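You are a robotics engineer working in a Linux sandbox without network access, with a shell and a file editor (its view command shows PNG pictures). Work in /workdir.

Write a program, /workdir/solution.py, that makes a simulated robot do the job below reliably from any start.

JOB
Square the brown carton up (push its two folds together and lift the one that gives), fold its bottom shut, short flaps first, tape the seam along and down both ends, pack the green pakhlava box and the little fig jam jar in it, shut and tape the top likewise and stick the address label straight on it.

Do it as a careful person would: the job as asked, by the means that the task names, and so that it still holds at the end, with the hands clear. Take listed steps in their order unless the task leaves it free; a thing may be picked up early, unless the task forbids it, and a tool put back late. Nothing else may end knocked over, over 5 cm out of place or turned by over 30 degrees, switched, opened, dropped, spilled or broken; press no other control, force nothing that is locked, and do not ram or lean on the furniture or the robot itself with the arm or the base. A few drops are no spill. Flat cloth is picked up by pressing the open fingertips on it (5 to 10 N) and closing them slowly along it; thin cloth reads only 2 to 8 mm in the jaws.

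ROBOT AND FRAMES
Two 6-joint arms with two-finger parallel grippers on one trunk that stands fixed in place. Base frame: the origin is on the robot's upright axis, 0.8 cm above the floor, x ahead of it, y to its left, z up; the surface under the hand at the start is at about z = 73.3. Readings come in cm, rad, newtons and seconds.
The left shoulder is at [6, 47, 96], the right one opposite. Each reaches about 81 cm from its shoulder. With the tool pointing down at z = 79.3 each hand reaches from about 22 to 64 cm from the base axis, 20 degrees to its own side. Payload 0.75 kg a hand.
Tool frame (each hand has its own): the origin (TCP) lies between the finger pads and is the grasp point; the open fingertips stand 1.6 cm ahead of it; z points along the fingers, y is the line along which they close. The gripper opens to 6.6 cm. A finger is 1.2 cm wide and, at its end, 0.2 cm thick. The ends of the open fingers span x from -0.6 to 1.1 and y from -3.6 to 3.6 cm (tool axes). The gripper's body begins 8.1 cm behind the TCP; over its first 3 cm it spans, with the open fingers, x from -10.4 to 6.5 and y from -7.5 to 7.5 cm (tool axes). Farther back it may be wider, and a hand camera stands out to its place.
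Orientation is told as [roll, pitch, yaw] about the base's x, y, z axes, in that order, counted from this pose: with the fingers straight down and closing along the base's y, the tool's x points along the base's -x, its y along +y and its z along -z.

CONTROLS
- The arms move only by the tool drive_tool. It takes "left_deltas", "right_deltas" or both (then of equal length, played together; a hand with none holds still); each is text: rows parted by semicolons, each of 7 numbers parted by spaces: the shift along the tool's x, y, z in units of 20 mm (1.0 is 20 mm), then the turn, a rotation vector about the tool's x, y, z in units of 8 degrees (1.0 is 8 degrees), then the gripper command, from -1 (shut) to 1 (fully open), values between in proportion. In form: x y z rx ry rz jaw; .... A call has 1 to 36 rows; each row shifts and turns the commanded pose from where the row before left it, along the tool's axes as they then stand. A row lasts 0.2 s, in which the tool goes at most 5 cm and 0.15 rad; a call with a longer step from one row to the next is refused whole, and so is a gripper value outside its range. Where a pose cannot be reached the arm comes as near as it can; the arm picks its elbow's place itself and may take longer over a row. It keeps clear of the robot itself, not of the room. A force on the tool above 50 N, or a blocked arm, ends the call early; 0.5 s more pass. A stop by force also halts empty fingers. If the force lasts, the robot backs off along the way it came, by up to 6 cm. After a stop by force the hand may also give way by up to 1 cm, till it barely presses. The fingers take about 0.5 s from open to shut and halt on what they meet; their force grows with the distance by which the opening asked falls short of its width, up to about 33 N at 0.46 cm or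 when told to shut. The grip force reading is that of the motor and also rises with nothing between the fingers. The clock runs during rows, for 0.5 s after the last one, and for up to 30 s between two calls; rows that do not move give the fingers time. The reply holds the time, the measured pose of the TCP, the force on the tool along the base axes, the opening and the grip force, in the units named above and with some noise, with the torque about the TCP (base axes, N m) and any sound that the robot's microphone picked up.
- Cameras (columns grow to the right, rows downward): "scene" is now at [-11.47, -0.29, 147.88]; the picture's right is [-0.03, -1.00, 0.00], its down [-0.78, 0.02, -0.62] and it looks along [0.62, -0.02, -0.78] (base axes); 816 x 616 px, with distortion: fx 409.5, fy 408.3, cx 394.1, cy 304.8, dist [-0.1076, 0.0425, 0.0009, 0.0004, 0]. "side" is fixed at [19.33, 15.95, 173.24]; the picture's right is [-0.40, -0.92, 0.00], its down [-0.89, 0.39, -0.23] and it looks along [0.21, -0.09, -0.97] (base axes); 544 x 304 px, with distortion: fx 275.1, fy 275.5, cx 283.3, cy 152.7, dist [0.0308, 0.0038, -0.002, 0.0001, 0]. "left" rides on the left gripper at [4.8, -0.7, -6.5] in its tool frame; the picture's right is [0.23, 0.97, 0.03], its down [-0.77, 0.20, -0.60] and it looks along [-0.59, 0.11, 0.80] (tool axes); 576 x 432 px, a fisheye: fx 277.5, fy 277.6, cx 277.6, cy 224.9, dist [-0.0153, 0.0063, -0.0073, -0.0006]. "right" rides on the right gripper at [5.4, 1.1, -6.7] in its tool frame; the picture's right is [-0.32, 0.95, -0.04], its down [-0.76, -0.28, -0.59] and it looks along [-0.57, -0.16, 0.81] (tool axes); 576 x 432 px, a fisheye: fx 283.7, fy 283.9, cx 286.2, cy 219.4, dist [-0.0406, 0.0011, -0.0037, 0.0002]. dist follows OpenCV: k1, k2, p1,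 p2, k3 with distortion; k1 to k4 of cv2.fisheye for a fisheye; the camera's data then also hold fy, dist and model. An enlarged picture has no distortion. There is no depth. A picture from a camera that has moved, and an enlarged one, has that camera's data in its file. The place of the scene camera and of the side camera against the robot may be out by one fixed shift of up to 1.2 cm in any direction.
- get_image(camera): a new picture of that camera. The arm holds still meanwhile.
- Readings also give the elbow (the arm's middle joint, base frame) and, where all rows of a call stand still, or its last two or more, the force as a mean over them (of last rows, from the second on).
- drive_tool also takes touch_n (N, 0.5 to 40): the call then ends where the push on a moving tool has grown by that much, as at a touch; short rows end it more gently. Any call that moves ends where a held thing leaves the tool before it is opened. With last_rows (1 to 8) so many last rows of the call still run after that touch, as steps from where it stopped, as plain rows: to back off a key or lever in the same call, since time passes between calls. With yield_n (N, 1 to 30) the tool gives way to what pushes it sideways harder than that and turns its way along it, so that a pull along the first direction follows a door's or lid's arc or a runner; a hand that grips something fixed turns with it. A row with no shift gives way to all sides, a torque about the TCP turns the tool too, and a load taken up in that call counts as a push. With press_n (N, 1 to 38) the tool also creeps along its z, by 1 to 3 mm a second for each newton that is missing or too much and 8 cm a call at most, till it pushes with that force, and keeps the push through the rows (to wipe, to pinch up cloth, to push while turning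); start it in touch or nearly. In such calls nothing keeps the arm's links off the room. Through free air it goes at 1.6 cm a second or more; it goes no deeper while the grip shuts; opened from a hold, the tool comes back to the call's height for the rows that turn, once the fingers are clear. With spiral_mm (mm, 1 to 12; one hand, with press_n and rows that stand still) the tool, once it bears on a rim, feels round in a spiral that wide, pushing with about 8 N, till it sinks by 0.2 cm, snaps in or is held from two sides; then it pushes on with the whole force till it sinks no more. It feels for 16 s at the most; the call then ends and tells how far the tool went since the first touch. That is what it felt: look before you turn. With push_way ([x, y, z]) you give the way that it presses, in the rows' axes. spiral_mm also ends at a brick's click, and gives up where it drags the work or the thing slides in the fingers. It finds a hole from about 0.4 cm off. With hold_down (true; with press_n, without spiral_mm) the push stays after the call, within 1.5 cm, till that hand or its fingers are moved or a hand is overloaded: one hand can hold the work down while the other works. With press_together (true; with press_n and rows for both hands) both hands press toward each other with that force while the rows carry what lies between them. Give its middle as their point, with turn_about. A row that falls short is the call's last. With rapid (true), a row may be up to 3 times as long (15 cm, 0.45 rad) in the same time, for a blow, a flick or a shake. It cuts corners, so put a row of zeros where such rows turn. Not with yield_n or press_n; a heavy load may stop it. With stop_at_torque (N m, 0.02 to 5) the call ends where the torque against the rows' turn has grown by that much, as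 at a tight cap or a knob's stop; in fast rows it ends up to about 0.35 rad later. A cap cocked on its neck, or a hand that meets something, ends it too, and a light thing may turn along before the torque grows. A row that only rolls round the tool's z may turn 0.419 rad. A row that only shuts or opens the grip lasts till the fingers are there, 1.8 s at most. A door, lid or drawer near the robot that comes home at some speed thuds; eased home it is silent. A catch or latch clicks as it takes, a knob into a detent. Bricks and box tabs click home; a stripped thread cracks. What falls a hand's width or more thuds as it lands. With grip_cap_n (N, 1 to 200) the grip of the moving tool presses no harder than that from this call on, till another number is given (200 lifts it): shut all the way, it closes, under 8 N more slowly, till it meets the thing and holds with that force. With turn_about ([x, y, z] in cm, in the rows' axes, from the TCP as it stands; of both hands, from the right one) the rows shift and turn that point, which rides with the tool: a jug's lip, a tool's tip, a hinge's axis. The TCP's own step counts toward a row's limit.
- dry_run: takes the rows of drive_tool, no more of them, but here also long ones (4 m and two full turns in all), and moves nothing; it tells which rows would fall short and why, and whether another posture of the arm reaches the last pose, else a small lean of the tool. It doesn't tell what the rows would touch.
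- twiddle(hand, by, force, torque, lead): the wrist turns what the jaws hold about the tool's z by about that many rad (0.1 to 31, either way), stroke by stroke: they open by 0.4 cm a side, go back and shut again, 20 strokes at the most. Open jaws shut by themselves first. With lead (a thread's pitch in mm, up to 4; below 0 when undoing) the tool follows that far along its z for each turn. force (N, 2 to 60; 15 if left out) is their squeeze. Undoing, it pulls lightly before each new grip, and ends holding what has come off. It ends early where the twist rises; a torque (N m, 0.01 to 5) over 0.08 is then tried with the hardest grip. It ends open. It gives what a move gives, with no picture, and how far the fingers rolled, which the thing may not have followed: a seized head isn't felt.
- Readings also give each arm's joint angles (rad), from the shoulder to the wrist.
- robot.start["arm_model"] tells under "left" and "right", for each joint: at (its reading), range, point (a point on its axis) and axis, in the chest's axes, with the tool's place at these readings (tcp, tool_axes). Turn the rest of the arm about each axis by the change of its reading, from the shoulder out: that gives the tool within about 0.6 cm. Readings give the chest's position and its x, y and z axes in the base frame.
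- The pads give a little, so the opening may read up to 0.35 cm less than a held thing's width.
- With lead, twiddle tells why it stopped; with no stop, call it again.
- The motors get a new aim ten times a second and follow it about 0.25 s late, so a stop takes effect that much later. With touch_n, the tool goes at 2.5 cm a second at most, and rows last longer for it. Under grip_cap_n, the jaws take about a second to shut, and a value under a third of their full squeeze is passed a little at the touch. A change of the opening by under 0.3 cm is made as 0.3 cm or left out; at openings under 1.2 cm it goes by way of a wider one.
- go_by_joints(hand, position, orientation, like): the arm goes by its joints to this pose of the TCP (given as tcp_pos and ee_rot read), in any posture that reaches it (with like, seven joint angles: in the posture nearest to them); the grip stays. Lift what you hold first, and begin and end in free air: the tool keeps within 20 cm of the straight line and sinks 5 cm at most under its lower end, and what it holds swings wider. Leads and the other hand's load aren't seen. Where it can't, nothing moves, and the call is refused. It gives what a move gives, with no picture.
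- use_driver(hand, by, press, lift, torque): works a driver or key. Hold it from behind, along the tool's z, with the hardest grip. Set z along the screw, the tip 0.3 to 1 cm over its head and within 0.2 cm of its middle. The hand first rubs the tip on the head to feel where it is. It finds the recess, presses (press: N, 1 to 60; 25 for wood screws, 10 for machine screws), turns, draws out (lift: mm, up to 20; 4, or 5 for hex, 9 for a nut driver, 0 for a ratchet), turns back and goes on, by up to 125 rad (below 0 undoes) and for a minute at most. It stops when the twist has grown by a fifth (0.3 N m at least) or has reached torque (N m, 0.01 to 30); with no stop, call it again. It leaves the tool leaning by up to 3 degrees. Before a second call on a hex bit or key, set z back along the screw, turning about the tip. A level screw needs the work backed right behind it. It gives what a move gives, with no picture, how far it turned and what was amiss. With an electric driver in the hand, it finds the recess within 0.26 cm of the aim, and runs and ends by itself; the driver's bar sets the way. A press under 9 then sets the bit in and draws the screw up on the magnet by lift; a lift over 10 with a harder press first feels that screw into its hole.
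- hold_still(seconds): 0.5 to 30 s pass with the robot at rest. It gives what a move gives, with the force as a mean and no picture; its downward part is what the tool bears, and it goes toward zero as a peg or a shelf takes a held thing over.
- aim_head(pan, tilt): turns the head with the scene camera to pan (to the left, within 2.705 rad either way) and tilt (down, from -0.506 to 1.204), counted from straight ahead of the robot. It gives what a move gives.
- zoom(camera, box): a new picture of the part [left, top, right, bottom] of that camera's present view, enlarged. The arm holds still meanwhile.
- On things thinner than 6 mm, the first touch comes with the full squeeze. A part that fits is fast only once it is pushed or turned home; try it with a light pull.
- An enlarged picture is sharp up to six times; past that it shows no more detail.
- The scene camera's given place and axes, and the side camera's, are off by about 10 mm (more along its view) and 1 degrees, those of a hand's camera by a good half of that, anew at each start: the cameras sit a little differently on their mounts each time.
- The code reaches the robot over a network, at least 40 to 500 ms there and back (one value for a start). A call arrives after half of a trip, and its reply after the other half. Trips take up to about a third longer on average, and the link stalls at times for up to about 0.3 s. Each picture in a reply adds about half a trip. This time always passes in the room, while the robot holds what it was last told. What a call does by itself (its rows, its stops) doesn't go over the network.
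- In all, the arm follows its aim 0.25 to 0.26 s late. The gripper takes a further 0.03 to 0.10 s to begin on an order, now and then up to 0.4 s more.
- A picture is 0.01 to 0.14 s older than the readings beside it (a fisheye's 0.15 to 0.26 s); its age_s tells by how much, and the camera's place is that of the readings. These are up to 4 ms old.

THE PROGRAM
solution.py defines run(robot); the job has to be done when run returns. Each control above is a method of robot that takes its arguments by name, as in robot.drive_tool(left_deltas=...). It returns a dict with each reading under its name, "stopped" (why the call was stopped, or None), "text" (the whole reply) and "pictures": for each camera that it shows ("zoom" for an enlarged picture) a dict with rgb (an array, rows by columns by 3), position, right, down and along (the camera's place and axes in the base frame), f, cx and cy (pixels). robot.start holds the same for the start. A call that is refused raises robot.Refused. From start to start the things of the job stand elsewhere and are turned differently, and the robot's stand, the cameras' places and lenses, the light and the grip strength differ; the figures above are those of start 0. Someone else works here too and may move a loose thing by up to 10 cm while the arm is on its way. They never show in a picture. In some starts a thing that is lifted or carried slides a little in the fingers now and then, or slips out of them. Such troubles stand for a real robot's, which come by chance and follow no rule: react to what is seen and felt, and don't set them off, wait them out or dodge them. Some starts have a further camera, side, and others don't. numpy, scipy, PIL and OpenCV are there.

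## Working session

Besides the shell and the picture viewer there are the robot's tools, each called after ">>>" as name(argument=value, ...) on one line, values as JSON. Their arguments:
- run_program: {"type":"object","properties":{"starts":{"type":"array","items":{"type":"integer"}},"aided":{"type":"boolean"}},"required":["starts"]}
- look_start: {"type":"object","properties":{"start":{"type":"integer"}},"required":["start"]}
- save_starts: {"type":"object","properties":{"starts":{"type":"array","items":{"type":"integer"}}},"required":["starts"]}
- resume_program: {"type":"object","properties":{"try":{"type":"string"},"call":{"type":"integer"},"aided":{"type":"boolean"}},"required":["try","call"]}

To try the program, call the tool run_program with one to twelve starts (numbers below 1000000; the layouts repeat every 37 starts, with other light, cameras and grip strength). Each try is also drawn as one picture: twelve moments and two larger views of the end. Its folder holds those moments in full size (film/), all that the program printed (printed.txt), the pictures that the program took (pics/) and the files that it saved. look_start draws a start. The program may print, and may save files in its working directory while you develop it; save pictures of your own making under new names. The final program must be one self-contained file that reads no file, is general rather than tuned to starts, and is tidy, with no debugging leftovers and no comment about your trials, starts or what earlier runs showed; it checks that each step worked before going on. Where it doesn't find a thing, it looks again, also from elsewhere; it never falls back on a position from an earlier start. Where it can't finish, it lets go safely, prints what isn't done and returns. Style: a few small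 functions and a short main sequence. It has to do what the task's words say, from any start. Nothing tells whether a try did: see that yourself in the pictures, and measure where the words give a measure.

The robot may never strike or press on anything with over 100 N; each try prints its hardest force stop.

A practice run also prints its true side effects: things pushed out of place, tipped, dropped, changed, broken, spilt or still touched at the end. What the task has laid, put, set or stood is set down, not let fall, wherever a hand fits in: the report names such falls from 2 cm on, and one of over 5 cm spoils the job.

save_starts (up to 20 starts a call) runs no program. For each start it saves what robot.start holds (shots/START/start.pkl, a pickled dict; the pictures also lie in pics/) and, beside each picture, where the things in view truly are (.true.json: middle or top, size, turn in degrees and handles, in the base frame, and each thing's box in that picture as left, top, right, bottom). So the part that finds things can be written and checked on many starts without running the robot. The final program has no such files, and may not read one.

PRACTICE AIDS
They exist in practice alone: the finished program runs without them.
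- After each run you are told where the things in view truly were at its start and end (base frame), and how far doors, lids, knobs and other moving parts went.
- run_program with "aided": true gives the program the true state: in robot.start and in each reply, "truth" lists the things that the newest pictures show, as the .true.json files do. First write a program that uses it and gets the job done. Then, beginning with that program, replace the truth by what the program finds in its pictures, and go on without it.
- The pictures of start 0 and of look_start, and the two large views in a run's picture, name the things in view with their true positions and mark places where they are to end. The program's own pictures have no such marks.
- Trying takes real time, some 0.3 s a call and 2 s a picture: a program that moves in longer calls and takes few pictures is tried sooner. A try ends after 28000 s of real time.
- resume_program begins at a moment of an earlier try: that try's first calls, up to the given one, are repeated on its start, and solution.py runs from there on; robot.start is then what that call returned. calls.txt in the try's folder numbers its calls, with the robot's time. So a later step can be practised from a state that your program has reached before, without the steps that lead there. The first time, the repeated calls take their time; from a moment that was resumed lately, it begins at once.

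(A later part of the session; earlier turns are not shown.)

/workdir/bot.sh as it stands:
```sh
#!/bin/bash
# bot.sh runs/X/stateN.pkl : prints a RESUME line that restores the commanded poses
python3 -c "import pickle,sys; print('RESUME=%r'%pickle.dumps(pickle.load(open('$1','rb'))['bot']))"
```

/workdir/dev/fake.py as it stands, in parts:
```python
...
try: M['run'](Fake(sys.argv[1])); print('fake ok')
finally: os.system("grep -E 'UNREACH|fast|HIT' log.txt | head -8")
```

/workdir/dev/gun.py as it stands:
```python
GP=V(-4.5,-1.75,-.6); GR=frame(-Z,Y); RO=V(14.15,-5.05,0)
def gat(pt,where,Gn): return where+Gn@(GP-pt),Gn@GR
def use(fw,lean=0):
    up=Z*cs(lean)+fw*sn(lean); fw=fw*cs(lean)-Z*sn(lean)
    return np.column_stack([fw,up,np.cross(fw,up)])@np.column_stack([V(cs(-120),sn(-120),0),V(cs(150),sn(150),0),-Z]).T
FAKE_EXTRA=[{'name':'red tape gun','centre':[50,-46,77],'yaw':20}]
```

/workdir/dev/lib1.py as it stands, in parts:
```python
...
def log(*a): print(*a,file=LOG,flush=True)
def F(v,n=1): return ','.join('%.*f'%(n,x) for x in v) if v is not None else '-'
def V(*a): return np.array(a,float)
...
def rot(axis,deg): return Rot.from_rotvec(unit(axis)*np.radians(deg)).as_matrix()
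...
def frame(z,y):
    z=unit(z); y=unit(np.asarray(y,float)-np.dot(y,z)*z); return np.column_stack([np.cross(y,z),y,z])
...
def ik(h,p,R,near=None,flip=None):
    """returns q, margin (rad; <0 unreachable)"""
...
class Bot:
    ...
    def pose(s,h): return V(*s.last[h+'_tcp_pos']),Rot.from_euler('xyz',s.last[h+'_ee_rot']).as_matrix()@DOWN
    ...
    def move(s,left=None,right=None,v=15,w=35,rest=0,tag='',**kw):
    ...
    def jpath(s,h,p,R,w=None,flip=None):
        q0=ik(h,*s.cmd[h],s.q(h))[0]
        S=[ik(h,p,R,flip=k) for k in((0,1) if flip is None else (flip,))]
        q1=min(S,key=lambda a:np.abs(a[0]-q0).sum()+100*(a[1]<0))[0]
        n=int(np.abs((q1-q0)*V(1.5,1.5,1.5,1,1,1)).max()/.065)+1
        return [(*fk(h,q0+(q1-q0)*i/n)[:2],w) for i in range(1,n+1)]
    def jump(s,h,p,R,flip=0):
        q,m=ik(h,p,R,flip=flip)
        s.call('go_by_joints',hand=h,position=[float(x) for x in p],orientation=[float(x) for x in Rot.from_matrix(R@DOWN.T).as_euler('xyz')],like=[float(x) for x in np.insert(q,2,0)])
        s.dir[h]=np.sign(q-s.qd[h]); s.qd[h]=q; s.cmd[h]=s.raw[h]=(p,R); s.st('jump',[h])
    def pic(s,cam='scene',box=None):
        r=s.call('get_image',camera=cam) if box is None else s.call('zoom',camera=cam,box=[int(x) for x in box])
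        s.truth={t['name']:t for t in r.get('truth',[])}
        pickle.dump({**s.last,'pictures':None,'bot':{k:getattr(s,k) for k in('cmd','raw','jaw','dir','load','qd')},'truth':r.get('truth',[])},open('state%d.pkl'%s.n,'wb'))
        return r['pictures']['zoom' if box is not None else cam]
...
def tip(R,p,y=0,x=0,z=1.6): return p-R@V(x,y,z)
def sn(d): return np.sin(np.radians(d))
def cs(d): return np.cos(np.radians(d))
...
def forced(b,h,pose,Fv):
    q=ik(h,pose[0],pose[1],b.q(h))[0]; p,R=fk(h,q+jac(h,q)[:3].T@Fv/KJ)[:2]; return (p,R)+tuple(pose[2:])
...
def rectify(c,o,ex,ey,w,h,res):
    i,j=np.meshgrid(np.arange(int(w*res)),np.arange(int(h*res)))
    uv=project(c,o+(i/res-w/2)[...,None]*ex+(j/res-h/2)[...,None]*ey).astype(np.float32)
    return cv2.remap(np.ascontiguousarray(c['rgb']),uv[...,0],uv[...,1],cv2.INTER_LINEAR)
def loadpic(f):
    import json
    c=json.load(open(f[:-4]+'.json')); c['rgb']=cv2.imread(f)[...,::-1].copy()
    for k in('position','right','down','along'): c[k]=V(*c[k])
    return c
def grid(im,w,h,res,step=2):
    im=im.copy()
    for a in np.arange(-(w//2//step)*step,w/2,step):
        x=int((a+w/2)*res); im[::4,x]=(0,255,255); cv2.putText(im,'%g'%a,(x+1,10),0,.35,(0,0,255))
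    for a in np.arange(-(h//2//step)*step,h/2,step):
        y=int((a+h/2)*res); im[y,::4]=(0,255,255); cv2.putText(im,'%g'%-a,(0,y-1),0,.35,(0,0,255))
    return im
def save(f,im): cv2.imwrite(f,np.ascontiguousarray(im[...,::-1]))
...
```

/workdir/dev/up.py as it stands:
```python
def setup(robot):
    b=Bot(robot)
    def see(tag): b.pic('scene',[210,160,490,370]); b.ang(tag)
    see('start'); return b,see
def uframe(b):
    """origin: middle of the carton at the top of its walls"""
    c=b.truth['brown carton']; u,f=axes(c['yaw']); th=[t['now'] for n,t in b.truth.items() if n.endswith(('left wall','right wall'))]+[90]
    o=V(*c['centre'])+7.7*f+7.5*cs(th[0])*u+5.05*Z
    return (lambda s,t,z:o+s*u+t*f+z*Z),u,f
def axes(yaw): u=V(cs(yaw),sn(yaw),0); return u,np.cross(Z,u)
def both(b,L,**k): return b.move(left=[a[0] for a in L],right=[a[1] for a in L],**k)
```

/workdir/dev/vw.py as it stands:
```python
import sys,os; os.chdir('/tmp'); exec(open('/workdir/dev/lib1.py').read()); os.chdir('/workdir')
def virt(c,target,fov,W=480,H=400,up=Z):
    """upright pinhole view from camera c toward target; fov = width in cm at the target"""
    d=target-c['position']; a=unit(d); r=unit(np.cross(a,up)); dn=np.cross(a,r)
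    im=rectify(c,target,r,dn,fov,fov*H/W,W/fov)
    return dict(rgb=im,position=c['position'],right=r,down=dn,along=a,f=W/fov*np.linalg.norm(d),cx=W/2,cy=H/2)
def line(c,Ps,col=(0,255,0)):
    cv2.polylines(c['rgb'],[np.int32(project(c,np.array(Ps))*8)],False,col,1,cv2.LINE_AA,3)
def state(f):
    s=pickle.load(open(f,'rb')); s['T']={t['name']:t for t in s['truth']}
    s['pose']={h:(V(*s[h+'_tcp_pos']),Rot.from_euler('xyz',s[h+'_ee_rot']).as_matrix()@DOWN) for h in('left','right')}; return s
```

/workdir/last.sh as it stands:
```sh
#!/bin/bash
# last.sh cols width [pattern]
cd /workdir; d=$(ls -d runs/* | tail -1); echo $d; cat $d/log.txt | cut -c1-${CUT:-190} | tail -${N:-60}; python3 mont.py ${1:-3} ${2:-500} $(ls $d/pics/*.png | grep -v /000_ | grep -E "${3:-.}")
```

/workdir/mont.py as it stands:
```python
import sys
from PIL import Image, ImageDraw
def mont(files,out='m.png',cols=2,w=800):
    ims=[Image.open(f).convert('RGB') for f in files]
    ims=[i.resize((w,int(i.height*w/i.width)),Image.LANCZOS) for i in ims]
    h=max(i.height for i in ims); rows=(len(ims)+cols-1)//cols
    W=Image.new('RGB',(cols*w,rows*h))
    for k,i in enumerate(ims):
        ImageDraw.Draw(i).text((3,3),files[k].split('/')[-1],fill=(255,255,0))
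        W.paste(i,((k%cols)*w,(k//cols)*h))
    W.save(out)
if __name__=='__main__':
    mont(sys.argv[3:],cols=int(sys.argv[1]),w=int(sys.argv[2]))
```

View /workdir/m.png

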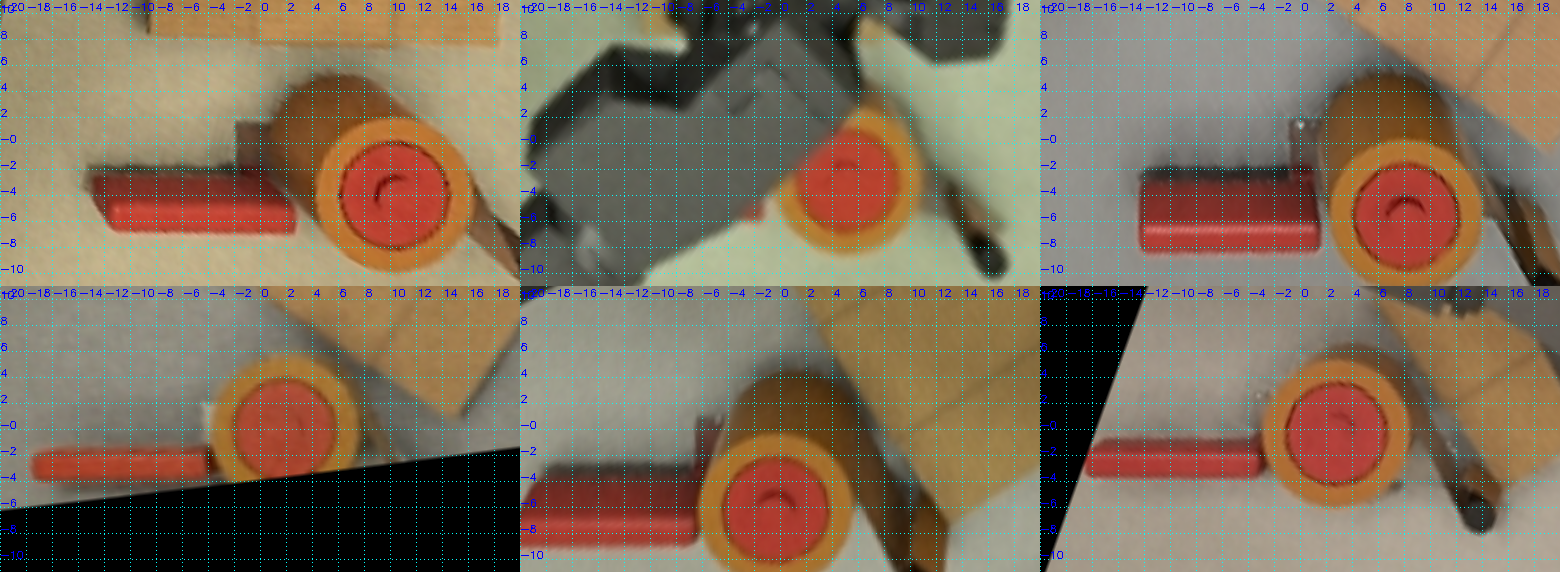

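```bash
cd /workdir && cat >> dev/gun.py <<'E'
from scipy.optimize import least_squares
def truegun(b,h='right'):
    global GP,GR
    t=b.truth.get('red tape gun')
    if not t or 'handles' not in t: return log('no gun truth')
    p,R=b.pose(h); G0=R@GR.T; c=V(*t['centre'])
    def res(r):
        G=Rot.from_rotvec(r).as_matrix()@G0
        return np.r_[(G@V(-9.35,-1.78,0)+c-t['handles'][0])/.05,(np.degrees(np.arccos(G[2,2]))-t['tilt'])/.3,r*.1]
    G=Rot.from_rotvec(least_squares(res,np.zeros(3)).x).as_matrix()@G0
    log('   gun: grip',F(G.T@(p-c)),'turn',F(np.degrees(Rot.from_matrix(frame(-Z,Y).T@G.T@R).as_rotvec()),0),'roller',F(c+G@RO),'tilt',t['tilt'])
    return G.T@(p-c),G.T@R,c+G@RO,G
E
cat > dev/e17.py <<'E'
def run(robot):
    global GP,GR
    b,see=setup(robot); P,u,f=uframe(b)
    GP,GR=truegun(b)[:2]
    def look(tag,pic=True):
        see(tag); g=truegun(b)
        if g: P,u,f=uframe(b); up=g[3]@V(cs(150),sn(150),0); log('   roller stz',F(np.array([u,f,Z])@(g[2]-P(0,0,0))),'lean %.0f'%np.degrees(np.arctan2(-up@u,up[2])))
        if pic: b.pic('left')
    g=lambda s,z,lean,n=0*Z:forced(b,'right',gat(RO,P(s,0,z),use(-u,lean)),n)
    b.move(right=[g(17,2,0),g(16,-4.5,-45)],v=8); look('near',False); GP,GR=truegun(b)[:2]
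    b.move(right=[g(14,-4.5,-45),g(11,-4.5,-45)],v=4); look('wall',False)
    b.move(right=[g(11,0,-45),g(11,.8,-30),g(9,1,-10,-6*Z)],v=4); look('corner')
    b.move(right=[g(2,1,0,-6*Z)],v=4); look('mid')
    b.move(right=[g(2,5,0)],v=4); look('up'); b.pic('side')
E
cat dev/lib1.py dev/up.py dev/gun.py dev/e17.py > solution.py; ./bot.sh runs/032_start3/state25.pkl >> solution.py; python3 dev/fake.py 3 runs/032_start3/state25.pkl; head -3 /tmp/fake/log.txt
```

```text
fast joint  right 0 [ 0.75 -0.11  2.04  0.6  -0.22  2.02] [ 0.79 -0.11  1.97  1.5  -0.21  1.13]
UNREACHABLE  right 1 [ 47.48 -17.45 110.79] [ 0.65 -0.04  1.74  2.99 -0.48 -0.16] -0.02506670959062074
  1 TRUTH start 31.2,-12.3,86.8 -47.0 90 bb=90 bf=88 bl=90 br=90 tb=0 tf=2 wb=92 wl=87 wr=87
   gun: grip -6.5,-2.2,-0.7 turn -0,-36,-3 roller 56.4,-10.5,94.3 tilt 121
fast joint  right 0 [ 0.75 -0.11  2.04  0.6  -0.22  2.02] [ 0.79 -0.11  1.97  1.5  -0.21  1.13]Traceback (most recent call last):
  File "/workdir/dev/fake.py", line 29, in <module>
    try: M['run'](Fake(sys.argv[1])); print('fake ok')
         ~~~~~~~~^^^^^^^^^^^^^^^^^^^
  File "/workdir/solution.py", line 200, in run
    b.move(right=[g(17,2,0),g(16,-4.5,-45)],v=8); look('near',False); GP,GR=truegun(b)[:2]
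    ~~~~~~^^^^^^^^^^^^^^^^^^^^^^^^^^^^^^^^^^^^^^
  File "/workdir/solution.py", line 74, in move
    if m<0: log('UNREACHABLE',tag,h,i,p,q,m); raise SystemError('reach')
                                              ^^^^^^^^^^^^^^^^^^^^^^^^^^
SystemError: reach
```

```bash
cd /workdir && sed -i 's/^try: M\[/sys.tracebacklimit=-1\ntry: M[/' dev/fake.py && python3 - <<'E'
import re
s=open('dev/fake.py').read().replace("sys.tracebacklimit=-1\n","").replace("finally:","except Exception as e:\n    import traceback; print('FAKE FAILED',repr(e),[(f.lineno,f.name) for f in traceback.extract_tb(e.__traceback__)[1:]])\nfinally:")
open('dev/fake.py','w').write(s)
exec(open('dev/vw.py').read()); exec(open('dev/gun.py').read()); exec(open('dev/up.py').read())
s=state('runs/032_start3/state25.pkl')
class B: truth=s['T']; pose=lambda h:s['pose'][h]
P,u,f=uframe(B); GP,GR=truegun(B)[:2]
for a in((17,2,0),(16,-4.5,-45),(11,-4.5,-45),(11,0,-45),(11,.8,-30),(9,1,-10),(2,1,0),(-11,1,0),(-12,-4,45)):
    print(a,ik('right',*gat(RO,P(a[0],0,a[1]),use(-u,a[2])),flip=0)[0])
E
```

```text
(17, 2, 0) [ 0.89 -0.03  1.7  -0.78  0.65 -2.88]
(16, -4.5, -45) [0.25 0.14 1.66 0.88 0.72 2.23]
(11, -4.5, -45) [0.37 0.07 1.75 0.83 0.62 2.33]
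(11, 0, -45) [0.37 0.05 1.63 0.71 0.72 2.49]
(11, 0.8, -30) [ 0.59 -0.04  1.64  0.2   0.62  2.83]
(9, 1, -10) [ 0.97 -0.02  1.65 -0.65  0.69 -2.81]
(2, 1, 0) [ 1.28  0.13  1.52 -0.98  0.95 -2.55]
(-11, 1, 0) [ 1.51  0.42  1.1  -0.98  1.22 -2.52]
(-12, -4, 45) [ 1.72  1.33  0.2  -1.43  1.6  -3.02]
```

```bash
cd /workdir && sed -i 's/-4.5,-45/-4,-12/g; s/0,-45/0,-12/; s/.8,-30/.8,-12/; s/b.move(right=\[g(17,2,0),/b.jump("right",*g(19,5,0),flip=0); b.move(right=[/' dev/e17.py && cat dev/lib1.py dev/up.py dev/gun.py dev/e17.py > solution.py; ./bot.sh runs/032_start3/state25.pkl >> solution.py; python3 dev/fake.py 3 runs/032_start3/state25.pkl
```

```text
UNREACHABLE  right 0 [ 45.29 -15.1  114.63] [ 0.82 -0.05  1.66 -0.62  0.64 -3.03] -0.07493179064170752
FAKE FAILED SystemError('reach') [(200, 'run'), (74, 'move')]
```

```bash
cd /workdir && sed -i 's/,-12)/,-3)/g; s/1,-10,/1,-3,/' dev/e17.py && cat dev/lib1.py dev/up.py dev/gun.py dev/e17.py > solution.py; ./bot.sh runs/032_start3/state25.pkl >> solution.py; python3 dev/fake.py 3 runs/032_start3/state25.pkl
```

```text
UNREACHABLE  right 0 [ 44.9  -14.69 114.75] [ 0.84 -0.04  1.66 -0.68  0.65 -3.  ] -0.03875698035228936
FAKE FAILED SystemError('reach') [(200, 'run'), (74, 'move')]
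```

```bash
cd /workdir && sed -n 108,111p runs/032_start3/calls.txt; python3 - <<'E'
s=open('dev/e17.py').read()
a=s.index('    b.jump("right"')
s=s[:a].replace("    GP,GR=truegun(b)[:2]\n","""    GP=V(-4,-1.75,-.6); GR=frame(X*sn(25)-Z*cs(25),-Y)
    p,R=gat(V(0,0,0),V(53,-49.3,77.1),rot(Z,33))
    b.jump('right',p+22*Z,R); b.move(right=[(p+8*Z,R,6)]); b.pic('right'); b.move(right=(p,R,6),v=6); b.move(right=(None,None,0),rest=4); b.load['right']=.55; b.move(right=(p+25*Z,),v=8)
    b.move(right=b.jpath('right',*gat(RO,P(17,0,2),use(-u)),flip=0),v=24,w=40); see('gun'); GP,GR=truegun(b)[:2]
""")+"""    b.move(right=[g(17,2,0),g(16,-4.5,-35)],v=8); look('near',False)
    b.move(right=[g(14,-4.5,-35),g(11,-4.5,-35)],v=4); look('wall',False)
    b.move(right=[g(11,0,-35),g(11,.8,-30),g(9,1,-10,-6*Z)],v=4); look('corner')
    b.move(right=[g(2,1,0,-6*Z)],v=4); look('mid')
    b.move(right=[g(2,5,0)],v=4); look('up'); b.pic('side')
"""
s=s.replace("GP,GR=truegun(b)[:2]","GP,GR=(truegun(b) or (GP,GR))[:2]")
open('dev/e17.py','w').write(s)
E
cat dev/lib1.py dev/up.py dev/gun.py dev/e17.py > solution.py; ./bot.sh runs/032_start3/state17.pkl >> solution.py; python3 dev/fake.py 3 runs/032_start3/state17.pkl
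```

```text
108 172.4 s drive_tool
109 174.7 s drive_tool
110 174.8 s zoom
111 176.4 s go_by_joints
fast joint  right 1 [ 0.63 -0.07  1.96 -0.25  0.1  -0.07] [ 0.57 -0.06  1.96  0.57  0.11 -0.83]
fake ok
```

>>> resume_program(try="032_start3", call=109, aided=true)

```text
start 3: the program ran to its end; ended at 214 s after 24 calls; force stops 1, the hardest at 50 N; side effects: pc carton back bottom is still touched; pc carton front bottom is still touched; picture: runs/033_start3/film.png
truly, at the start (base frame, cm): brown carton middle [39.1, -11.7, 74.3], turned -72.0 degrees; green pakhlava box middle [34.1, 31.5, 75.9], turned -30.0 degrees; brown carton inside top [34.8, -13.1, 82.0], turned -72.0 degrees; little fig jam jar middle [32.5, 20.8, 76.7], turned -97.0 degrees; address label middle [51.8, 21.5, 81.7], turned -56.0 degrees; brown carton left bottom flap middle [29.9, -10.9, 75.0], turned to 0.0 degrees (shut 90.0, open 0.0); brown carton left wall middle [38.0, -8.4, 75.0], turned to 2.0 degrees (shut 90.0, open 0.0); brown carton front bottom flap middle [30.6, -14.4, 74.3], turned to 0.0 degrees (shut 90.0, open 0.0); brown carton left top flap middle [46.1, -5.8, 75.0], turned to 0.0 degrees (shut 90.0, open 0.0); brown carton front top flap middle [47.5, -9.0, 74.3], turned to 0.0 degrees (shut 90.0, open 0.0); brown carton back bottom flap middle [35.2, -28.7, 75.2], turned to 0.0 degrees (shut 90.0, open 0.0); brown carton back wall middle [43.6, -26.0, 75.2], turned to 178.0 degrees (shut 90.0, open 0.0); label feeder middle [54.0, 22.9, 77.9], turned -56.0 degrees; brown carton back top flap middle [52.1, -23.3, 75.2], turned to 0.0 degrees (shut 90.0, open 0.0)
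truly, at the end (base frame, cm): brown carton middle [31.2, -12.3, 86.8], turned -47.0 degrees; green pakhlava box middle [34.1, 31.5, 75.9], turned -30.0 degrees; brown carton inside top [36.9, -7.1, 91.3], turned -47.0 degrees; little fig jam jar middle [32.5, 20.8, 76.7], turned -97.0 degrees; address label middle [51.8, 21.5, 81.7], turned -56.0 degrees; brown carton left bottom flap middle [32.0, -2.0, 91.5], turned to 89.6 degrees (shut 90.0, open 0.0); brown carton left wall middle [29.5, 0.9, 86.8], turned to 87.4 degrees (shut 90.0, open 0.0); brown carton front bottom flap middle [34.0, -9.7, 92.1], turned to 87.1 degrees (shut 90.0, open 0.0); brown carton back bottom flap middle [40.1, -5.0, 91.9], turned to 88.9 degrees (shut 90.0, open 0.0); brown carton back wall middle [43.0, -2.4, 86.8], turned to 92.6 degrees (shut 90.0, open 0.0); brown carton left top flap middle [29.5, 0.9, 78.3], turned to 0.0 degrees (shut 90.0, open 0.0); brown carton right bottom flap middle [42.2, -12.7, 91.5], turned to 89.7 degrees (shut 90.0, open 0.0); brown carton front top flap middle [31.3, -12.2, 77.9], turned to 2.7 degrees (shut 90.0, open 0.0); brown carton back top flap middle [43.0, -2.4, 77.9], turned to -0.2 degrees (shut 90.0, open 0.0); label feeder middle [54.0, 22.9, 77.9], turned -56.0 degrees
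truly, parts that move: brown carton left bottom flap turns from 90 (shut) to 0 (open) degrees: 0 at the start, 0 to 90 on the way, 89.6 at the end; brown carton left wall turns from 90 (shut) to 0 (open) degrees: 2 at the start, 2 to 88.1 on the way, 87.4 at the end; brown carton front bottom flap turns from 90 (shut) to 0 (open) degrees: 0 at the start, 0 to 88.9 on the way, 87.1 at the end; brown carton left top flap turns from 90 (shut) to 0 (open) degrees: 0 at the start, 0 to 0 on the way, 0 at the end; brown carton front top flap turns from 90 (shut) to 0 (open) degrees: 0 at the start, 0 to 7.3 on the way, 2.7 at the end; brown carton back bottom flap turns from 90 (shut) to 0 (open) degrees: 0 at the start, 0 to 90.3 on the way, 88.9 at the end; brown carton back wall turns from 90 (shut) to 0 (open) degrees: 178 at the start, 91.9 to 178 on the way, 92.6 at the end; brown carton back top flap turns from 90 (shut) to 0 (open) degrees: 0 at the start, -1.8 to 0 on the way, -0.2 at the end
```

```bash
cd /workdir && N=60 CUT=120 ./last.sh 3 500 'left|right|side'
```

```text
runs/033_start3
  1 TRUTH start 31.2,-12.3,86.8 -48.0 90 bb=90 bf=88 bl=90 br=90 tb=0 tf=2 wb=92 wl=88 wr=88
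2 jump r p 50.6,-52.9,97.2 e -0.0,0.1,-1.3 F 10,-3,0 w 0.0
3  r p 50.7,-52.9,84.6 e 0.1,0.0,0.1 F 0,0,3 w 5.99
5  r p 52.5,-53.1,80.5 e 1.9,-0.1,4.0 F -3,1,2 w 6.0
   TEXT ['stopped in row 7 (right hand): the force on the tool passed its limit at 50 N (the readings are from after the
6  r p 52.5,-53.1,80.6 e 0.1,-0.1,0.1 F -3,1,-3 w 0.0
7  r p 50.7,-52.9,102.8 e 0.1,0.1,1.3 F 1,-0,-4 w 0.0
8  r p 52.3,-30.7,107.8 e -0.0,-0.0,0.9 F 8,5,2 w 0.0
9  r p 44.6,-14.9,111.9 e -0.2,0.1,0.7 F 6,6,0 w 0.0
  10 TRUTH gun 31.2,-12.3,86.8 -47.0 90 bb=89 bf=87 bl=89 br=89 tb=0 tf=2 wb=92 wl=87 wr=87
no gun truth
fast joint  right 1 [ 0.63 -0.07  1.96 -0.25  0.1  -0.07] [ 0.57 -0.06  1.96  0.57  0.11 -0.83]
11  r p 51.6,-22.2,106.4 e 0.1,0.3,1.3 F -6,-1,-1 w 0.0
  12 TRUTH near 31.2,-12.3,86.8 -47.0 90 bb=89 bf=87 bl=89 br=89 tb=0 tf=2 wb=92 wl=87 wr=87
no gun truth
13  r p 48.0,-18.6,106.0 e -0.1,0.1,0.9 F 8,4,-1 w 0.0
  14 TRUTH wall 31.2,-12.3,86.8 -47.0 90 bb=89 bf=87 bl=89 br=89 tb=0 tf=2 wb=92 wl=87 wr=87
no gun truth
15  r p 41.4,-11.2,110.6 e -0.1,0.3,0.8 F -3,-6,-2 w 0.0
  16 TRUTH corner 31.2,-12.3,86.8 -47.0 90 bb=88 bf=87 bl=89 br=89 tb=0 tf=2 wb=92 wl=87 wr=87
no gun truth
18  r p 34.6,-3.6,109.7 e -0.1,0.2,0.6 F -2,-7,-1 w 0.0
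  19 TRUTH mid 31.2,-12.3,86.8 -47.0 90 bb=88 bf=87 bl=89 br=89 tb=0 tf=2 wb=92 wl=87
no gun truth
21  r p 34.4,-3.8,115.2 e -0.3,0.0,1.0 F 1,1,-4 w 0.0
  22 TRUTH up 31.2,-12.3,86.8 -47.0 90 bb=88 bf=87 bl=89 br=89 tb=0 tf=2 wb=92 wl=87
no gun truth
```

View /workdir/m.png

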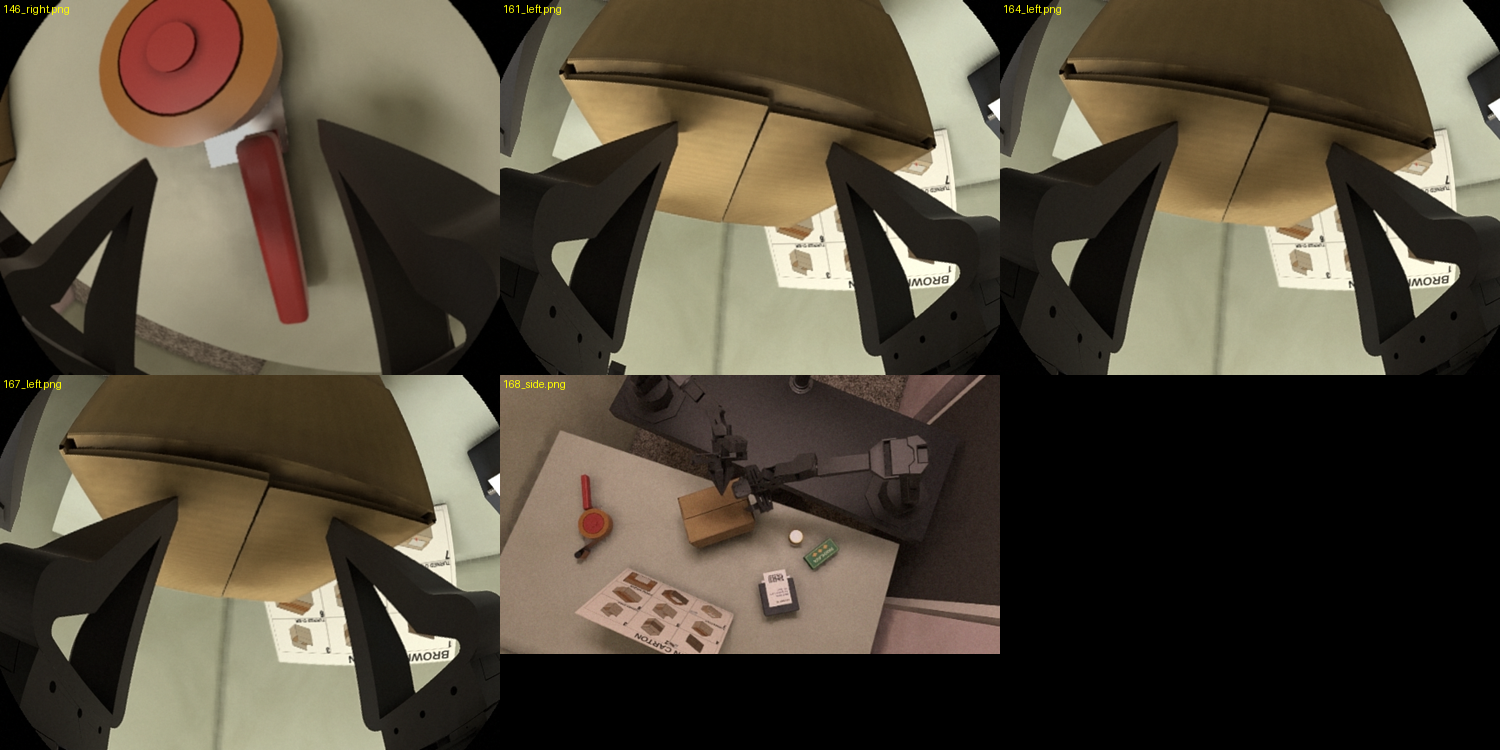

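```bash
cd /workdir && python3 - <<'E'
exec(open('dev/vw.py').read())
c=loadpic('runs/033_start3/pics/146_right.png'); G=rot(Z,33)
save('m.png',np.hstack([grid(rectify(c,V(53,-49.3,z),G[:,0],-G[:,1],36,20,14),36,20,14) for z in(80,78.5)]))
E
```

```text
(no output)
```

View /workdir/m.png

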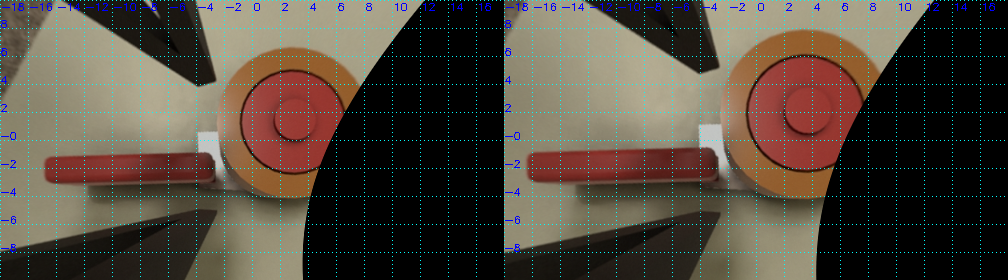

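```bash
cd /workdir && sed -i "s/V(53,-49.3,77.1),rot(Z,33)/V(51.7,-49.8,77.1),rot(Z,35)/; s/(p+8\*Z,R,6)\]); b.pic('right');/(p-8*R[:,2],R,5)]);/; s/right=(p,R,6)/right=(p,R,5)/; s/,-35)/,-25)/g; s/,-30)/,-25)/" dev/e17.py && cat dev/lib1.py dev/up.py dev/gun.py dev/e17.py > solution.py; ./bot.sh runs/032_start3/state17.pkl >> solution.py; python3 dev/fake.py 3 runs/032_start3/state17.pkl
```

```text
fast joint  right 1 [ 0.64 -0.07  1.97 -0.47  0.09  0.15] [ 0.59 -0.05  1.98  0.51  0.08 -0.78]
fast joint  right 1 [ 0.59 -0.05  1.98  0.51  0.08 -0.78] [ 0.53 -0.03  1.99  1.16  0.13 -1.39]
fake ok
```

>>> resume_program(try="032_start3", call=109, aided=true)

```text
start 3: the program ran to its end; ended at 213 s after 23 calls; force stops 0; side effects: pc carton back bottom is still touched; pc gun is still touched; picture: runs/034_start3/film.png
truly, at the start (base frame, cm): brown carton middle [39.1, -11.7, 74.3], turned -72.0 degrees; green pakhlava box middle [34.1, 31.5, 75.9], turned -30.0 degrees; brown carton inside top [34.8, -13.1, 82.0], turned -72.0 degrees; little fig jam jar middle [32.5, 20.8, 76.7], turned -97.0 degrees; address label middle [51.8, 21.5, 81.7], turned -56.0 degrees; brown carton left bottom flap middle [29.9, -10.9, 75.0], turned to 0.0 degrees (shut 90.0, open 0.0); brown carton left wall middle [38.0, -8.4, 75.0], turned to 2.0 degrees (shut 90.0, open 0.0); brown carton front bottom flap middle [30.6, -14.4, 74.3], turned to 0.0 degrees (shut 90.0, open 0.0); brown carton left top flap middle [46.1, -5.8, 75.0], turned to 0.0 degrees (shut 90.0, open 0.0); brown carton front top flap middle [47.5, -9.0, 74.3], turned to 0.0 degrees (shut 90.0, open 0.0); brown carton back bottom flap middle [35.2, -28.7, 75.2],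 turned to 0.0 degrees (shut 90.0, open 0.0); brown carton back wall middle [43.6, -26.0, 75.2], turned to 178.0 degrees (shut 90.0, open 0.0); label feeder middle [54.0, 22.9, 77.9], turned -56.0 degrees; brown carton back top flap middle [52.1, -23.3, 75.2], turned to 0.0 degrees (shut 90.0, open 0.0)
truly, at the end (base frame, cm): brown carton middle [31.2, -12.3, 86.8], turned -47.0 degrees; green pakhlava box middle [34.1, 31.5, 75.9], turned -30.0 degrees; brown carton inside top [36.9, -7.1, 91.3], turned -47.0 degrees; little fig jam jar middle [32.5, 20.8, 76.7], turned -97.0 degrees; address label middle [51.8, 21.5, 81.7], turned -56.0 degrees; brown carton left bottom flap middle [32.0, -2.0, 91.5], turned to 90.0 degrees (shut 90.0, open 0.0); red tape gun middle [36.8, -6.7, 111.5], turned -47.0 degrees; brown carton left wall middle [29.5, 0.9, 86.8], turned to 87.7 degrees (shut 90.0, open 0.0); brown carton front bottom flap middle [34.0, -9.7, 91.9], turned to 90.2 degrees (shut 90.0, open 0.0); brown carton back bottom flap middle [40.1, -4.9, 91.8], turned to 90.3 degrees (shut 90.0, open 0.0); brown carton back wall middle [42.9, -2.3, 86.8], turned to 92.3 degrees (shut 90.0, open 0.0); brown carton left top flap middle [29.5, 0.9, 78.3], turned to 0.0 degrees (shut 90.0, open 0.0); brown carton right bottom flap middle [42.2, -12.6, 91.5], turned to 90.0 degrees (shut 90.0, open 0.0); brown carton front top flap middle [31.3, -12.2, 77.9], turned to 2.5 degrees (shut 90.0, open 0.0); brown carton back top flap middle [42.9, -2.3, 77.9], turned to -0.2 degrees (shut 90.0, open 0.0); brown carton right wall middle [44.6, -15.5, 86.8], turned to 87.7 degrees (shut 90.0, open 0.0)
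truly, parts that move: brown carton left bottom flap turns from 90 (shut) to 0 (open) degrees: 0 at the start, 0 to 90 on the way, 90 at the end; brown carton left wall turns from 90 (shut) to 0 (open) degrees: 2 at the start, 2 to 88 on the way, 87.7 at the end; brown carton front bottom flap turns from 90 (shut) to 0 (open) degrees: 0 at the start, 0 to 90.2 on the way, 90.2 at the end; brown carton left top flap turns from 90 (shut) to 0 (open) degrees: 0 at the start, 0 to 0 on the way, 0 at the end; brown carton front top flap turns from 90 (shut) to 0 (open) degrees: 0 at the start, 0 to 2.6 on the way, 2.5 at the end; brown carton back bottom flap turns from 90 (shut) to 0 (open) degrees: 0 at the start, 0 to 90.3 on the way, 90.3 at the end; brown carton back wall turns from 90 (shut) to 0 (open) degrees: 178 at the start, 92 to 178 on the way, 92.3 at the end; brown carton back top flap turns from 90 (shut) to 0 (open) degrees: 0 at the start, -0.3 to 0 on the way, -0.2 at the end
```

```bash
cd /workdir && N=60 CUT=120 ./last.sh 3 500 'left|right|side'
```

```text
runs/034_start3
  1 TRUTH start 31.2,-12.3,86.8 -48.0 90 bb=90 bf=88 bl=90 br=90 tb=0 tf=2 wb=92 wl=88 wr=88
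2 jump r p 49.3,-53.4,97.2 e -0.1,0.1,-1.3 F 10,-3,0 w 0.0
3  r p 46.8,-55.4,83.7 e 0.1,0.1,-0.0 F 1,-1,4 w 5.0
4  r p 49.4,-53.5,76.5 e 0.0,-0.0,-0.0 F -6,2,4 w 5.0
5  r p 49.5,-53.6,76.5 e 0.1,-0.0,-0.0 F -7,3,3 w 2.19
6  r p 49.6,-53.6,101.4 e 0.2,-0.1,-0.1 F 3,-1,-9 w 2.19
7  r p 52.6,-31.4,106.8 e 0.1,0.0,-0.1 F 10,6,-3 w 2.19
8  r p 44.8,-14.7,111.0 e 0.0,0.2,-0.2 F 6,7,-4 w 2.19
  9 TRUTH gun 31.2,-12.3,86.8 -47.0 90 bb=90 bf=88 bl=90 br=90 tb=0 tf=2 wb=92 wl=87 wr=87
   gun: grip -4.9,-2.4,-0.5 turn -43,-1,172 roller 49.2,-19.0,92.8 tilt 93
10  r p 48.9,-19.5,106.3 e 0.1,0.1,-0.3 F 0,0,-1 w 2.19
  11 TRUTH near 31.2,-12.3,86.8 -47.0 90 bb=90 bf=89 bl=90 br=90 tb=0 tf=2 wb=92 wl=87 wr=87
   gun: grip -4.6,-1.8,-0.4 turn -43,2,171 roller 47.1,-18.3,87.4 tilt 90
   roller stz 14.9,-0.1,-4.5 lean -27
12  r p 46.3,-16.9,106.4 e 0.8,-1.0,-0.1 F 11,4,-4 w 2.19
  13 TRUTH wall 31.2,-12.3,86.8 -47.0 90 bb=90 bf=89 bl=90 br=90 tb=0 tf=2 wb=92 wl=87 wr=87
   gun: grip -4.7,-2.0,-0.5 turn -43,-2,172 roller 45.5,-16.6,87.3 tilt 90
   roller stz 12.6,-0.2,-4.5 lean -23
14  r p 42.0,-11.8,110.9 e 1.2,-0.9,0.5 F -1,-9,-3 w 2.19
   TEXT ['heard: rip, rip']
  15 TRUTH corner 31.2,-12.3,86.8 -47.0 90 bb=90 bf=89 bl=90 br=90 tb=0 tf=2 wb=92 wl=87 wr=87
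   gun: grip -4.9,-2.5,-0.5 turn -44,-2,172 roller 44.8,-16.4,92.4 tilt 89
   roller stz 12.0,-0.5,0.6 lean -6
17  r p 34.4,-3.1,110.4 e 0.5,0.0,1.0 F -1,-9,-1 w 2.2
   TEXT ['heard: rip, rip']
  18 TRUTH mid 31.2,-12.3,86.8 -47.0 90 bb=90 bf=90 bl=90 br=90 tb=0 tf=2 wb=92 wl=87 wr=87
   gun: grip -5.0,-2.5,-0.5 turn -44,-3,174 roller 39.8,-9.9,93.2 tilt 90
   roller stz 3.9,0.2,1.3 lean 4
20  r p 34.0,-2.9,114.7 e 0.0,0.2,0.0 F 1,2,-9 w 2.19
  21 TRUTH up 31.2,-12.3,86.8 -47.0 90 bb=90 bf=90 bl=90 br=90 tb=0 tf=2 wb=92 wl=87 wr=87
   gun: grip -5.1,-2.6,-0.5 turn -43,-2,172 roller 38.6,-8.4,96.7 tilt 91
   roller stz 1.9,0.4,4.8 lean -1
```

View /workdir/m.png

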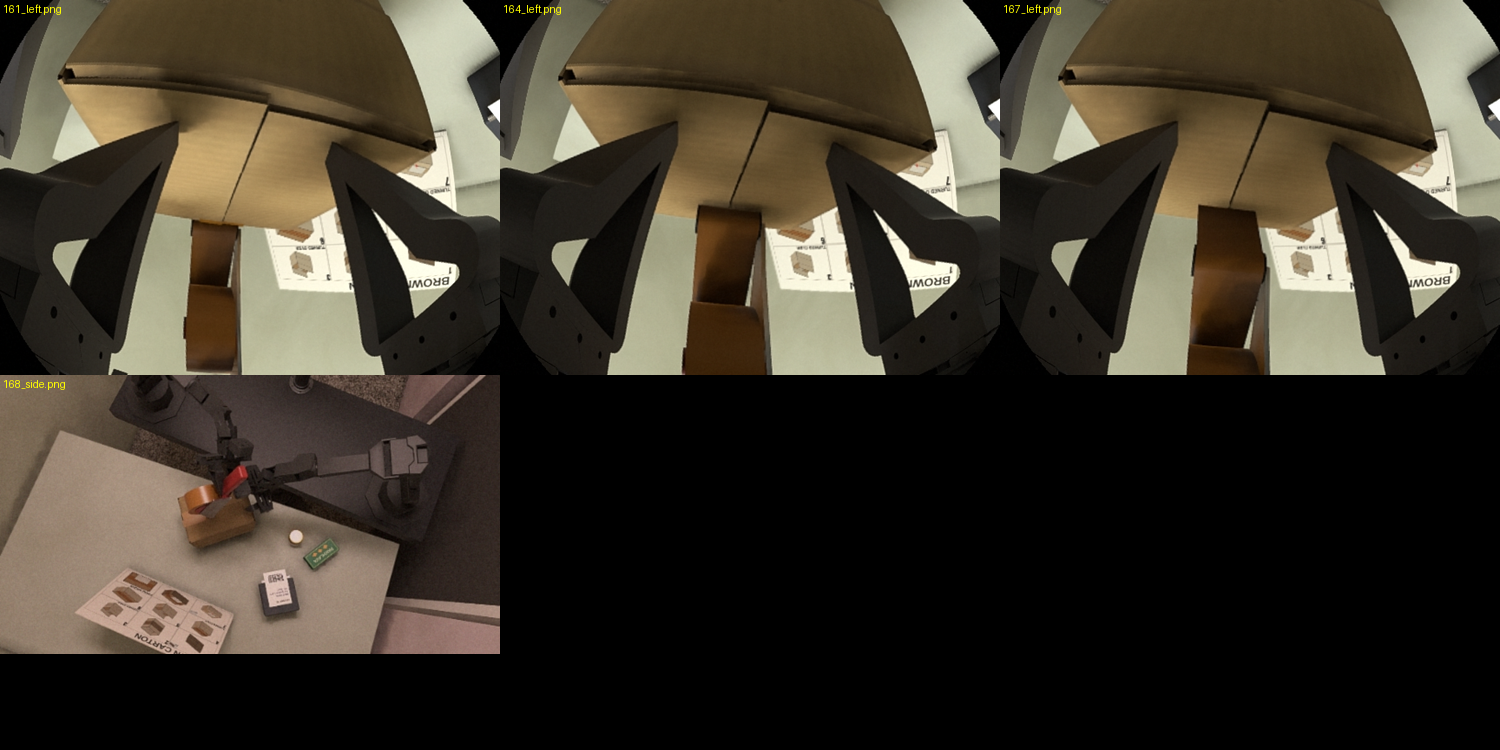

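```bash
cd /workdir
tail -4 runs/034_start3/calls.txt
cat > dev/tp.py <<'E'
GP=V(-4.9,-2.4,-.5); GR=frame(-Z,Y)@Rot.from_rotvec(np.radians([-43,-1,172])).as_matrix()
def tsetup(robot):
    b,see=setup(robot); P,u,f=uframe(b)
    def look(tag,pic=None):
        see(tag); g=truegun(b)
        if g: P,u,f=uframe(b); up=g[3]@V(cs(150),sn(150),0); log('   roller stz',F(np.array([u,f,Z])@(g[2]-P(0,0,0))),'lean %.0f'%np.degrees(np.arctan2(-up@u,up[2])))
        if pic: b.pic(pic)
    g=lambda s,z,lean,n=0*Z:forced(b,'right',gat(RO,P(s,0,z),use(-u,lean)),n)
    return b,see,look,g,P,u,f
E
cat > dev/e18.py <<'E'
def run(robot):
    b,see,look,g,P,u,f=tsetup(robot)
    b.move(right=g(1,1,0,-6*Z),v=4)
    def L(s,t,z,az=65,e=55):
        d=u*cs(az)-f*sn(az); R=frame(d*cs(e)-Z*sn(e),np.cross(Z,d)); return tip(R,P(s,t,z)),R,0
    b.move(left=(b.cmd['left'][0]+6*Z-3*u,)); look('let go')
    b.move(left=[L(-5,6.3,4),forced(b,'left',L(-5,6.3,.7),-9*Z)],v=8)
    b.move(right=[g(-10,1,5,-6*Z),g(-14,1,15,-2*Z)],v=4); look('end','left')
    b.move(right=[g(-13,-1,20),g(-11,-3,20),g(-11,-6,20)],v=4); look('down','left')
    b.move(right=[g(-11,-6,5)],v=4,w=15); look('lean 5')
    b.move(right=[g(-18,-6,5)],v=4); look('off','left'); b.pic('side')
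E
cat dev/lib1.py dev/up.py dev/gun.py dev/tp.py dev/e18.py > solution.py; ./bot.sh runs/034_start3/state21.pkl >> solution.py; python3 dev/fake.py 3 runs/034_start3/state21.pkl
```

```text
129 213.0 s drive_tool
130 213.1 s zoom
131 213.2 s get_image
132 213.3 s get_image
fake ok
```

>>> resume_program(try="034_start3", call=129, aided=true)

```text
start 3: the program ran to its end; ended at 234 s after 17 calls; force stops 0; side effects: pc carton back bottom is still touched; pc gun is still touched; picture: runs/035_start3/film.png
truly, at the start (base frame, cm): brown carton middle [39.1, -11.7, 74.3], turned -72.0 degrees; green pakhlava box middle [34.1, 31.5, 75.9], turned -30.0 degrees; brown carton inside top [34.8, -13.1, 82.0], turned -72.0 degrees; little fig jam jar middle [32.5, 20.8, 76.7], turned -97.0 degrees; address label middle [51.8, 21.5, 81.7], turned -56.0 degrees; brown carton left bottom flap middle [29.9, -10.9, 75.0], turned to 0.0 degrees (shut 90.0, open 0.0); brown carton left wall middle [38.0, -8.4, 75.0], turned to 2.0 degrees (shut 90.0, open 0.0); brown carton front bottom flap middle [30.6, -14.4, 74.3], turned to 0.0 degrees (shut 90.0, open 0.0); brown carton left top flap middle [46.1, -5.8, 75.0], turned to 0.0 degrees (shut 90.0, open 0.0); brown carton front top flap middle [47.5, -9.0, 74.3], turned to 0.0 degrees (shut 90.0, open 0.0); brown carton back bottom flap middle [35.2, -28.7, 75.2], turned to 0.0 degrees (shut 90.0, open 0.0); brown carton back wall middle [43.6, -26.0, 75.2], turned to 178.0 degrees (shut 90.0, open 0.0); label feeder middle [54.0, 22.9, 77.9], turned -56.0 degrees; brown carton back top flap middle [52.1, -23.3, 75.2], turned to 0.0 degrees (shut 90.0, open 0.0)
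truly, at the end (base frame, cm): brown carton middle [31.3, -12.2, 86.8], turned -47.0 degrees; green pakhlava box middle [34.1, 31.5, 75.9], turned -30.0 degrees; brown carton inside top [36.9, -7.0, 91.3], turned -47.0 degrees; little fig jam jar middle [32.5, 20.8, 76.7], turned -97.0 degrees; address label middle [51.8, 21.5, 81.7], turned -56.0 degrees; brown carton back bottom flap middle [40.2, -4.8, 91.9], turned to 90.3 degrees (shut 90.0, open 0.0); red tape gun middle [22.2, 8.8, 100.3], turned -48.0 degrees; brown carton left bottom flap middle [32.1, -1.9, 91.5], turned to 90.0 degrees (shut 90.0, open 0.0); brown carton back wall middle [43.0, -2.3, 86.8], turned to 92.4 degrees (shut 90.0, open 0.0); brown carton left wall middle [29.6, 1.0, 86.8], turned to 87.6 degrees (shut 90.0, open 0.0); brown carton front bottom flap middle [34.1, -9.6, 91.9], turned to 90.3 degrees (shut 90.0, open 0.0); brown carton right bottom flap middle [42.2, -12.6, 91.5], turned to 90.0 degrees (shut 90.0, open 0.0); brown carton back top flap middle [43.0, -2.3, 77.9], turned to 0.4 degrees (shut 90.0, open 0.0); brown carton left top flap middle [29.6, 1.0, 78.3], turned to 0.0 degrees (shut 90.0, open 0.0); brown carton right wall middle [44.7, -15.5, 86.8], turned to 87.6 degrees (shut 90.0, open 0.0); brown carton front top flap middle [31.4, -12.1, 77.9], turned to 1.9 degrees (shut 90.0, open 0.0)
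truly, parts that move: brown carton left bottom flap turns from 90 (shut) to 0 (open) degrees: 0 at the start, 0 to 90.1 on the way, 90 at the end; brown carton left wall turns from 90 (shut) to 0 (open) degrees: 2 at the start, 2 to 88 on the way, 87.6 at the end; brown carton front bottom flap turns from 90 (shut) to 0 (open) degrees: 0 at the start, 0 to 90.4 on the way, 90.3 at the end; brown carton left top flap turns from 90 (shut) to 0 (open) degrees: 0 at the start, 0 to 0 on the way, 0 at the end; brown carton front top flap turns from 90 (shut) to 0 (open) degrees: 0 at the start, 0 to 2.6 on the way, 1.9 at the end; brown carton back bottom flap turns from 90 (shut) to 0 (open) degrees: 0 at the start, 0 to 90.3 on the way, 90.3 at the end; brown carton back wall turns from 90 (shut) to 0 (open) degrees: 178 at the start, 92 to 178 on the way, 92.4 at the end; brown carton back top flap turns from 90 (shut) to 0 (open) degrees: 0 at the start, -0.3 to 2 on the way, 0.4 at the end
```

```bash
cd /workdir && N=60 CUT=120 ./last.sh 4 400
```

```text
runs/035_start3
  1 TRUTH start 31.2,-12.3,86.8 -47.0 90 bb=90 bf=90 bl=90 br=90 tb=0 tf=2 wb=92 wl=87 wr=87
2  r p 33.7,-2.6,111.7 e 0.6,-0.1,2.2 F 0,0,15 w 2.19
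3  l p 28.6,3.1,95.6 e 0.0,0.4,-1.5 F 3,-8,-8 w 6.02
   TEXT ['heard: rip']
  4 TRUTH let go 31.4,-12.1,86.8 -47.0 90 bb=90 bf=90 bl=90 br=90 tb=2 tf=0 wb=92 wl=87 wr=87
   gun: grip -5.0,-2.6,-0.5 turn -43,-1,173 roller 38.4,-8.4,93.2 tilt 90
   roller stz 1.8,-0.1,1.4 lean 2
5  l p 38.5,1.9,93.8 e 0.2,-0.1,1.5 F -1,3,17 w 0.0
   TEXT ['heard: rip']
6  r p 19.8,12.0,107.8 e -0.1,0.2,0.1 F 2,-13,-7 w 2.19
   TEXT ['heard: rip, rip, rip, rip']
  7 TRUTH end 31.3,-12.2,86.8 -47.0 90 bb=90 bf=90 bl=90 br=90 tb=0 tf=1 wb=92 wl=87 wr=87
   gun: grip -5.0,-2.6,-0.4 turn -43,-1,173 roller 27.3,3.2,92.3 tilt 90
   roller stz -14.3,-0.1,0.5 lean 14
9  r p 19.9,11.2,100.3 e -1.2,0.6,0.2 F -2,4,1 w 2.19
  10 TRUTH down 31.3,-12.2,86.8 -47.0 90 bb=90 bf=90 bl=90 br=90 tb=0 tf=1 wb=92 wl=87 wr=87
   gun: grip -5.0,-2.6,-0.4 turn -43,-2,171 roller 28.3,2.3,85.4 tilt 92
   roller stz -13.0,0.0,-6.4 lean 17
12  r p 22.0,8.3,103.2 e -1.9,0.8,0.3 F -4,16,-3 w 2.19
  13 TRUTH lean 5 31.3,-12.2,86.8 -47.0 90 bb=90 bf=90 bl=90 br=90 tb=0 tf=1 wb=92 wl=87 wr=87
   gun: grip -4.8,-2.6,-0.3 turn -42,-2,172 roller 27.5,2.5,85.8 tilt 91
   roller stz -13.7,-0.5,-6.0 lean 2
14  r p 19.2,12.7,102.9 e 0.1,0.1,-0.1 F 1,-14,-5 w 2.19
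  15 TRUTH off 31.3,-12.2,86.8 -47.0 90 bb=90 bf=90 bl=90 br=90 tb=0 tf=1 wb=92 wl=87 wr=87
   gun: grip -4.8,-2.7,-0.4 turn -42,-1,171 roller 24.5,6.2,85.7 tilt 90
   roller stz -18.4,-0.1,-6.2 lean 3
```

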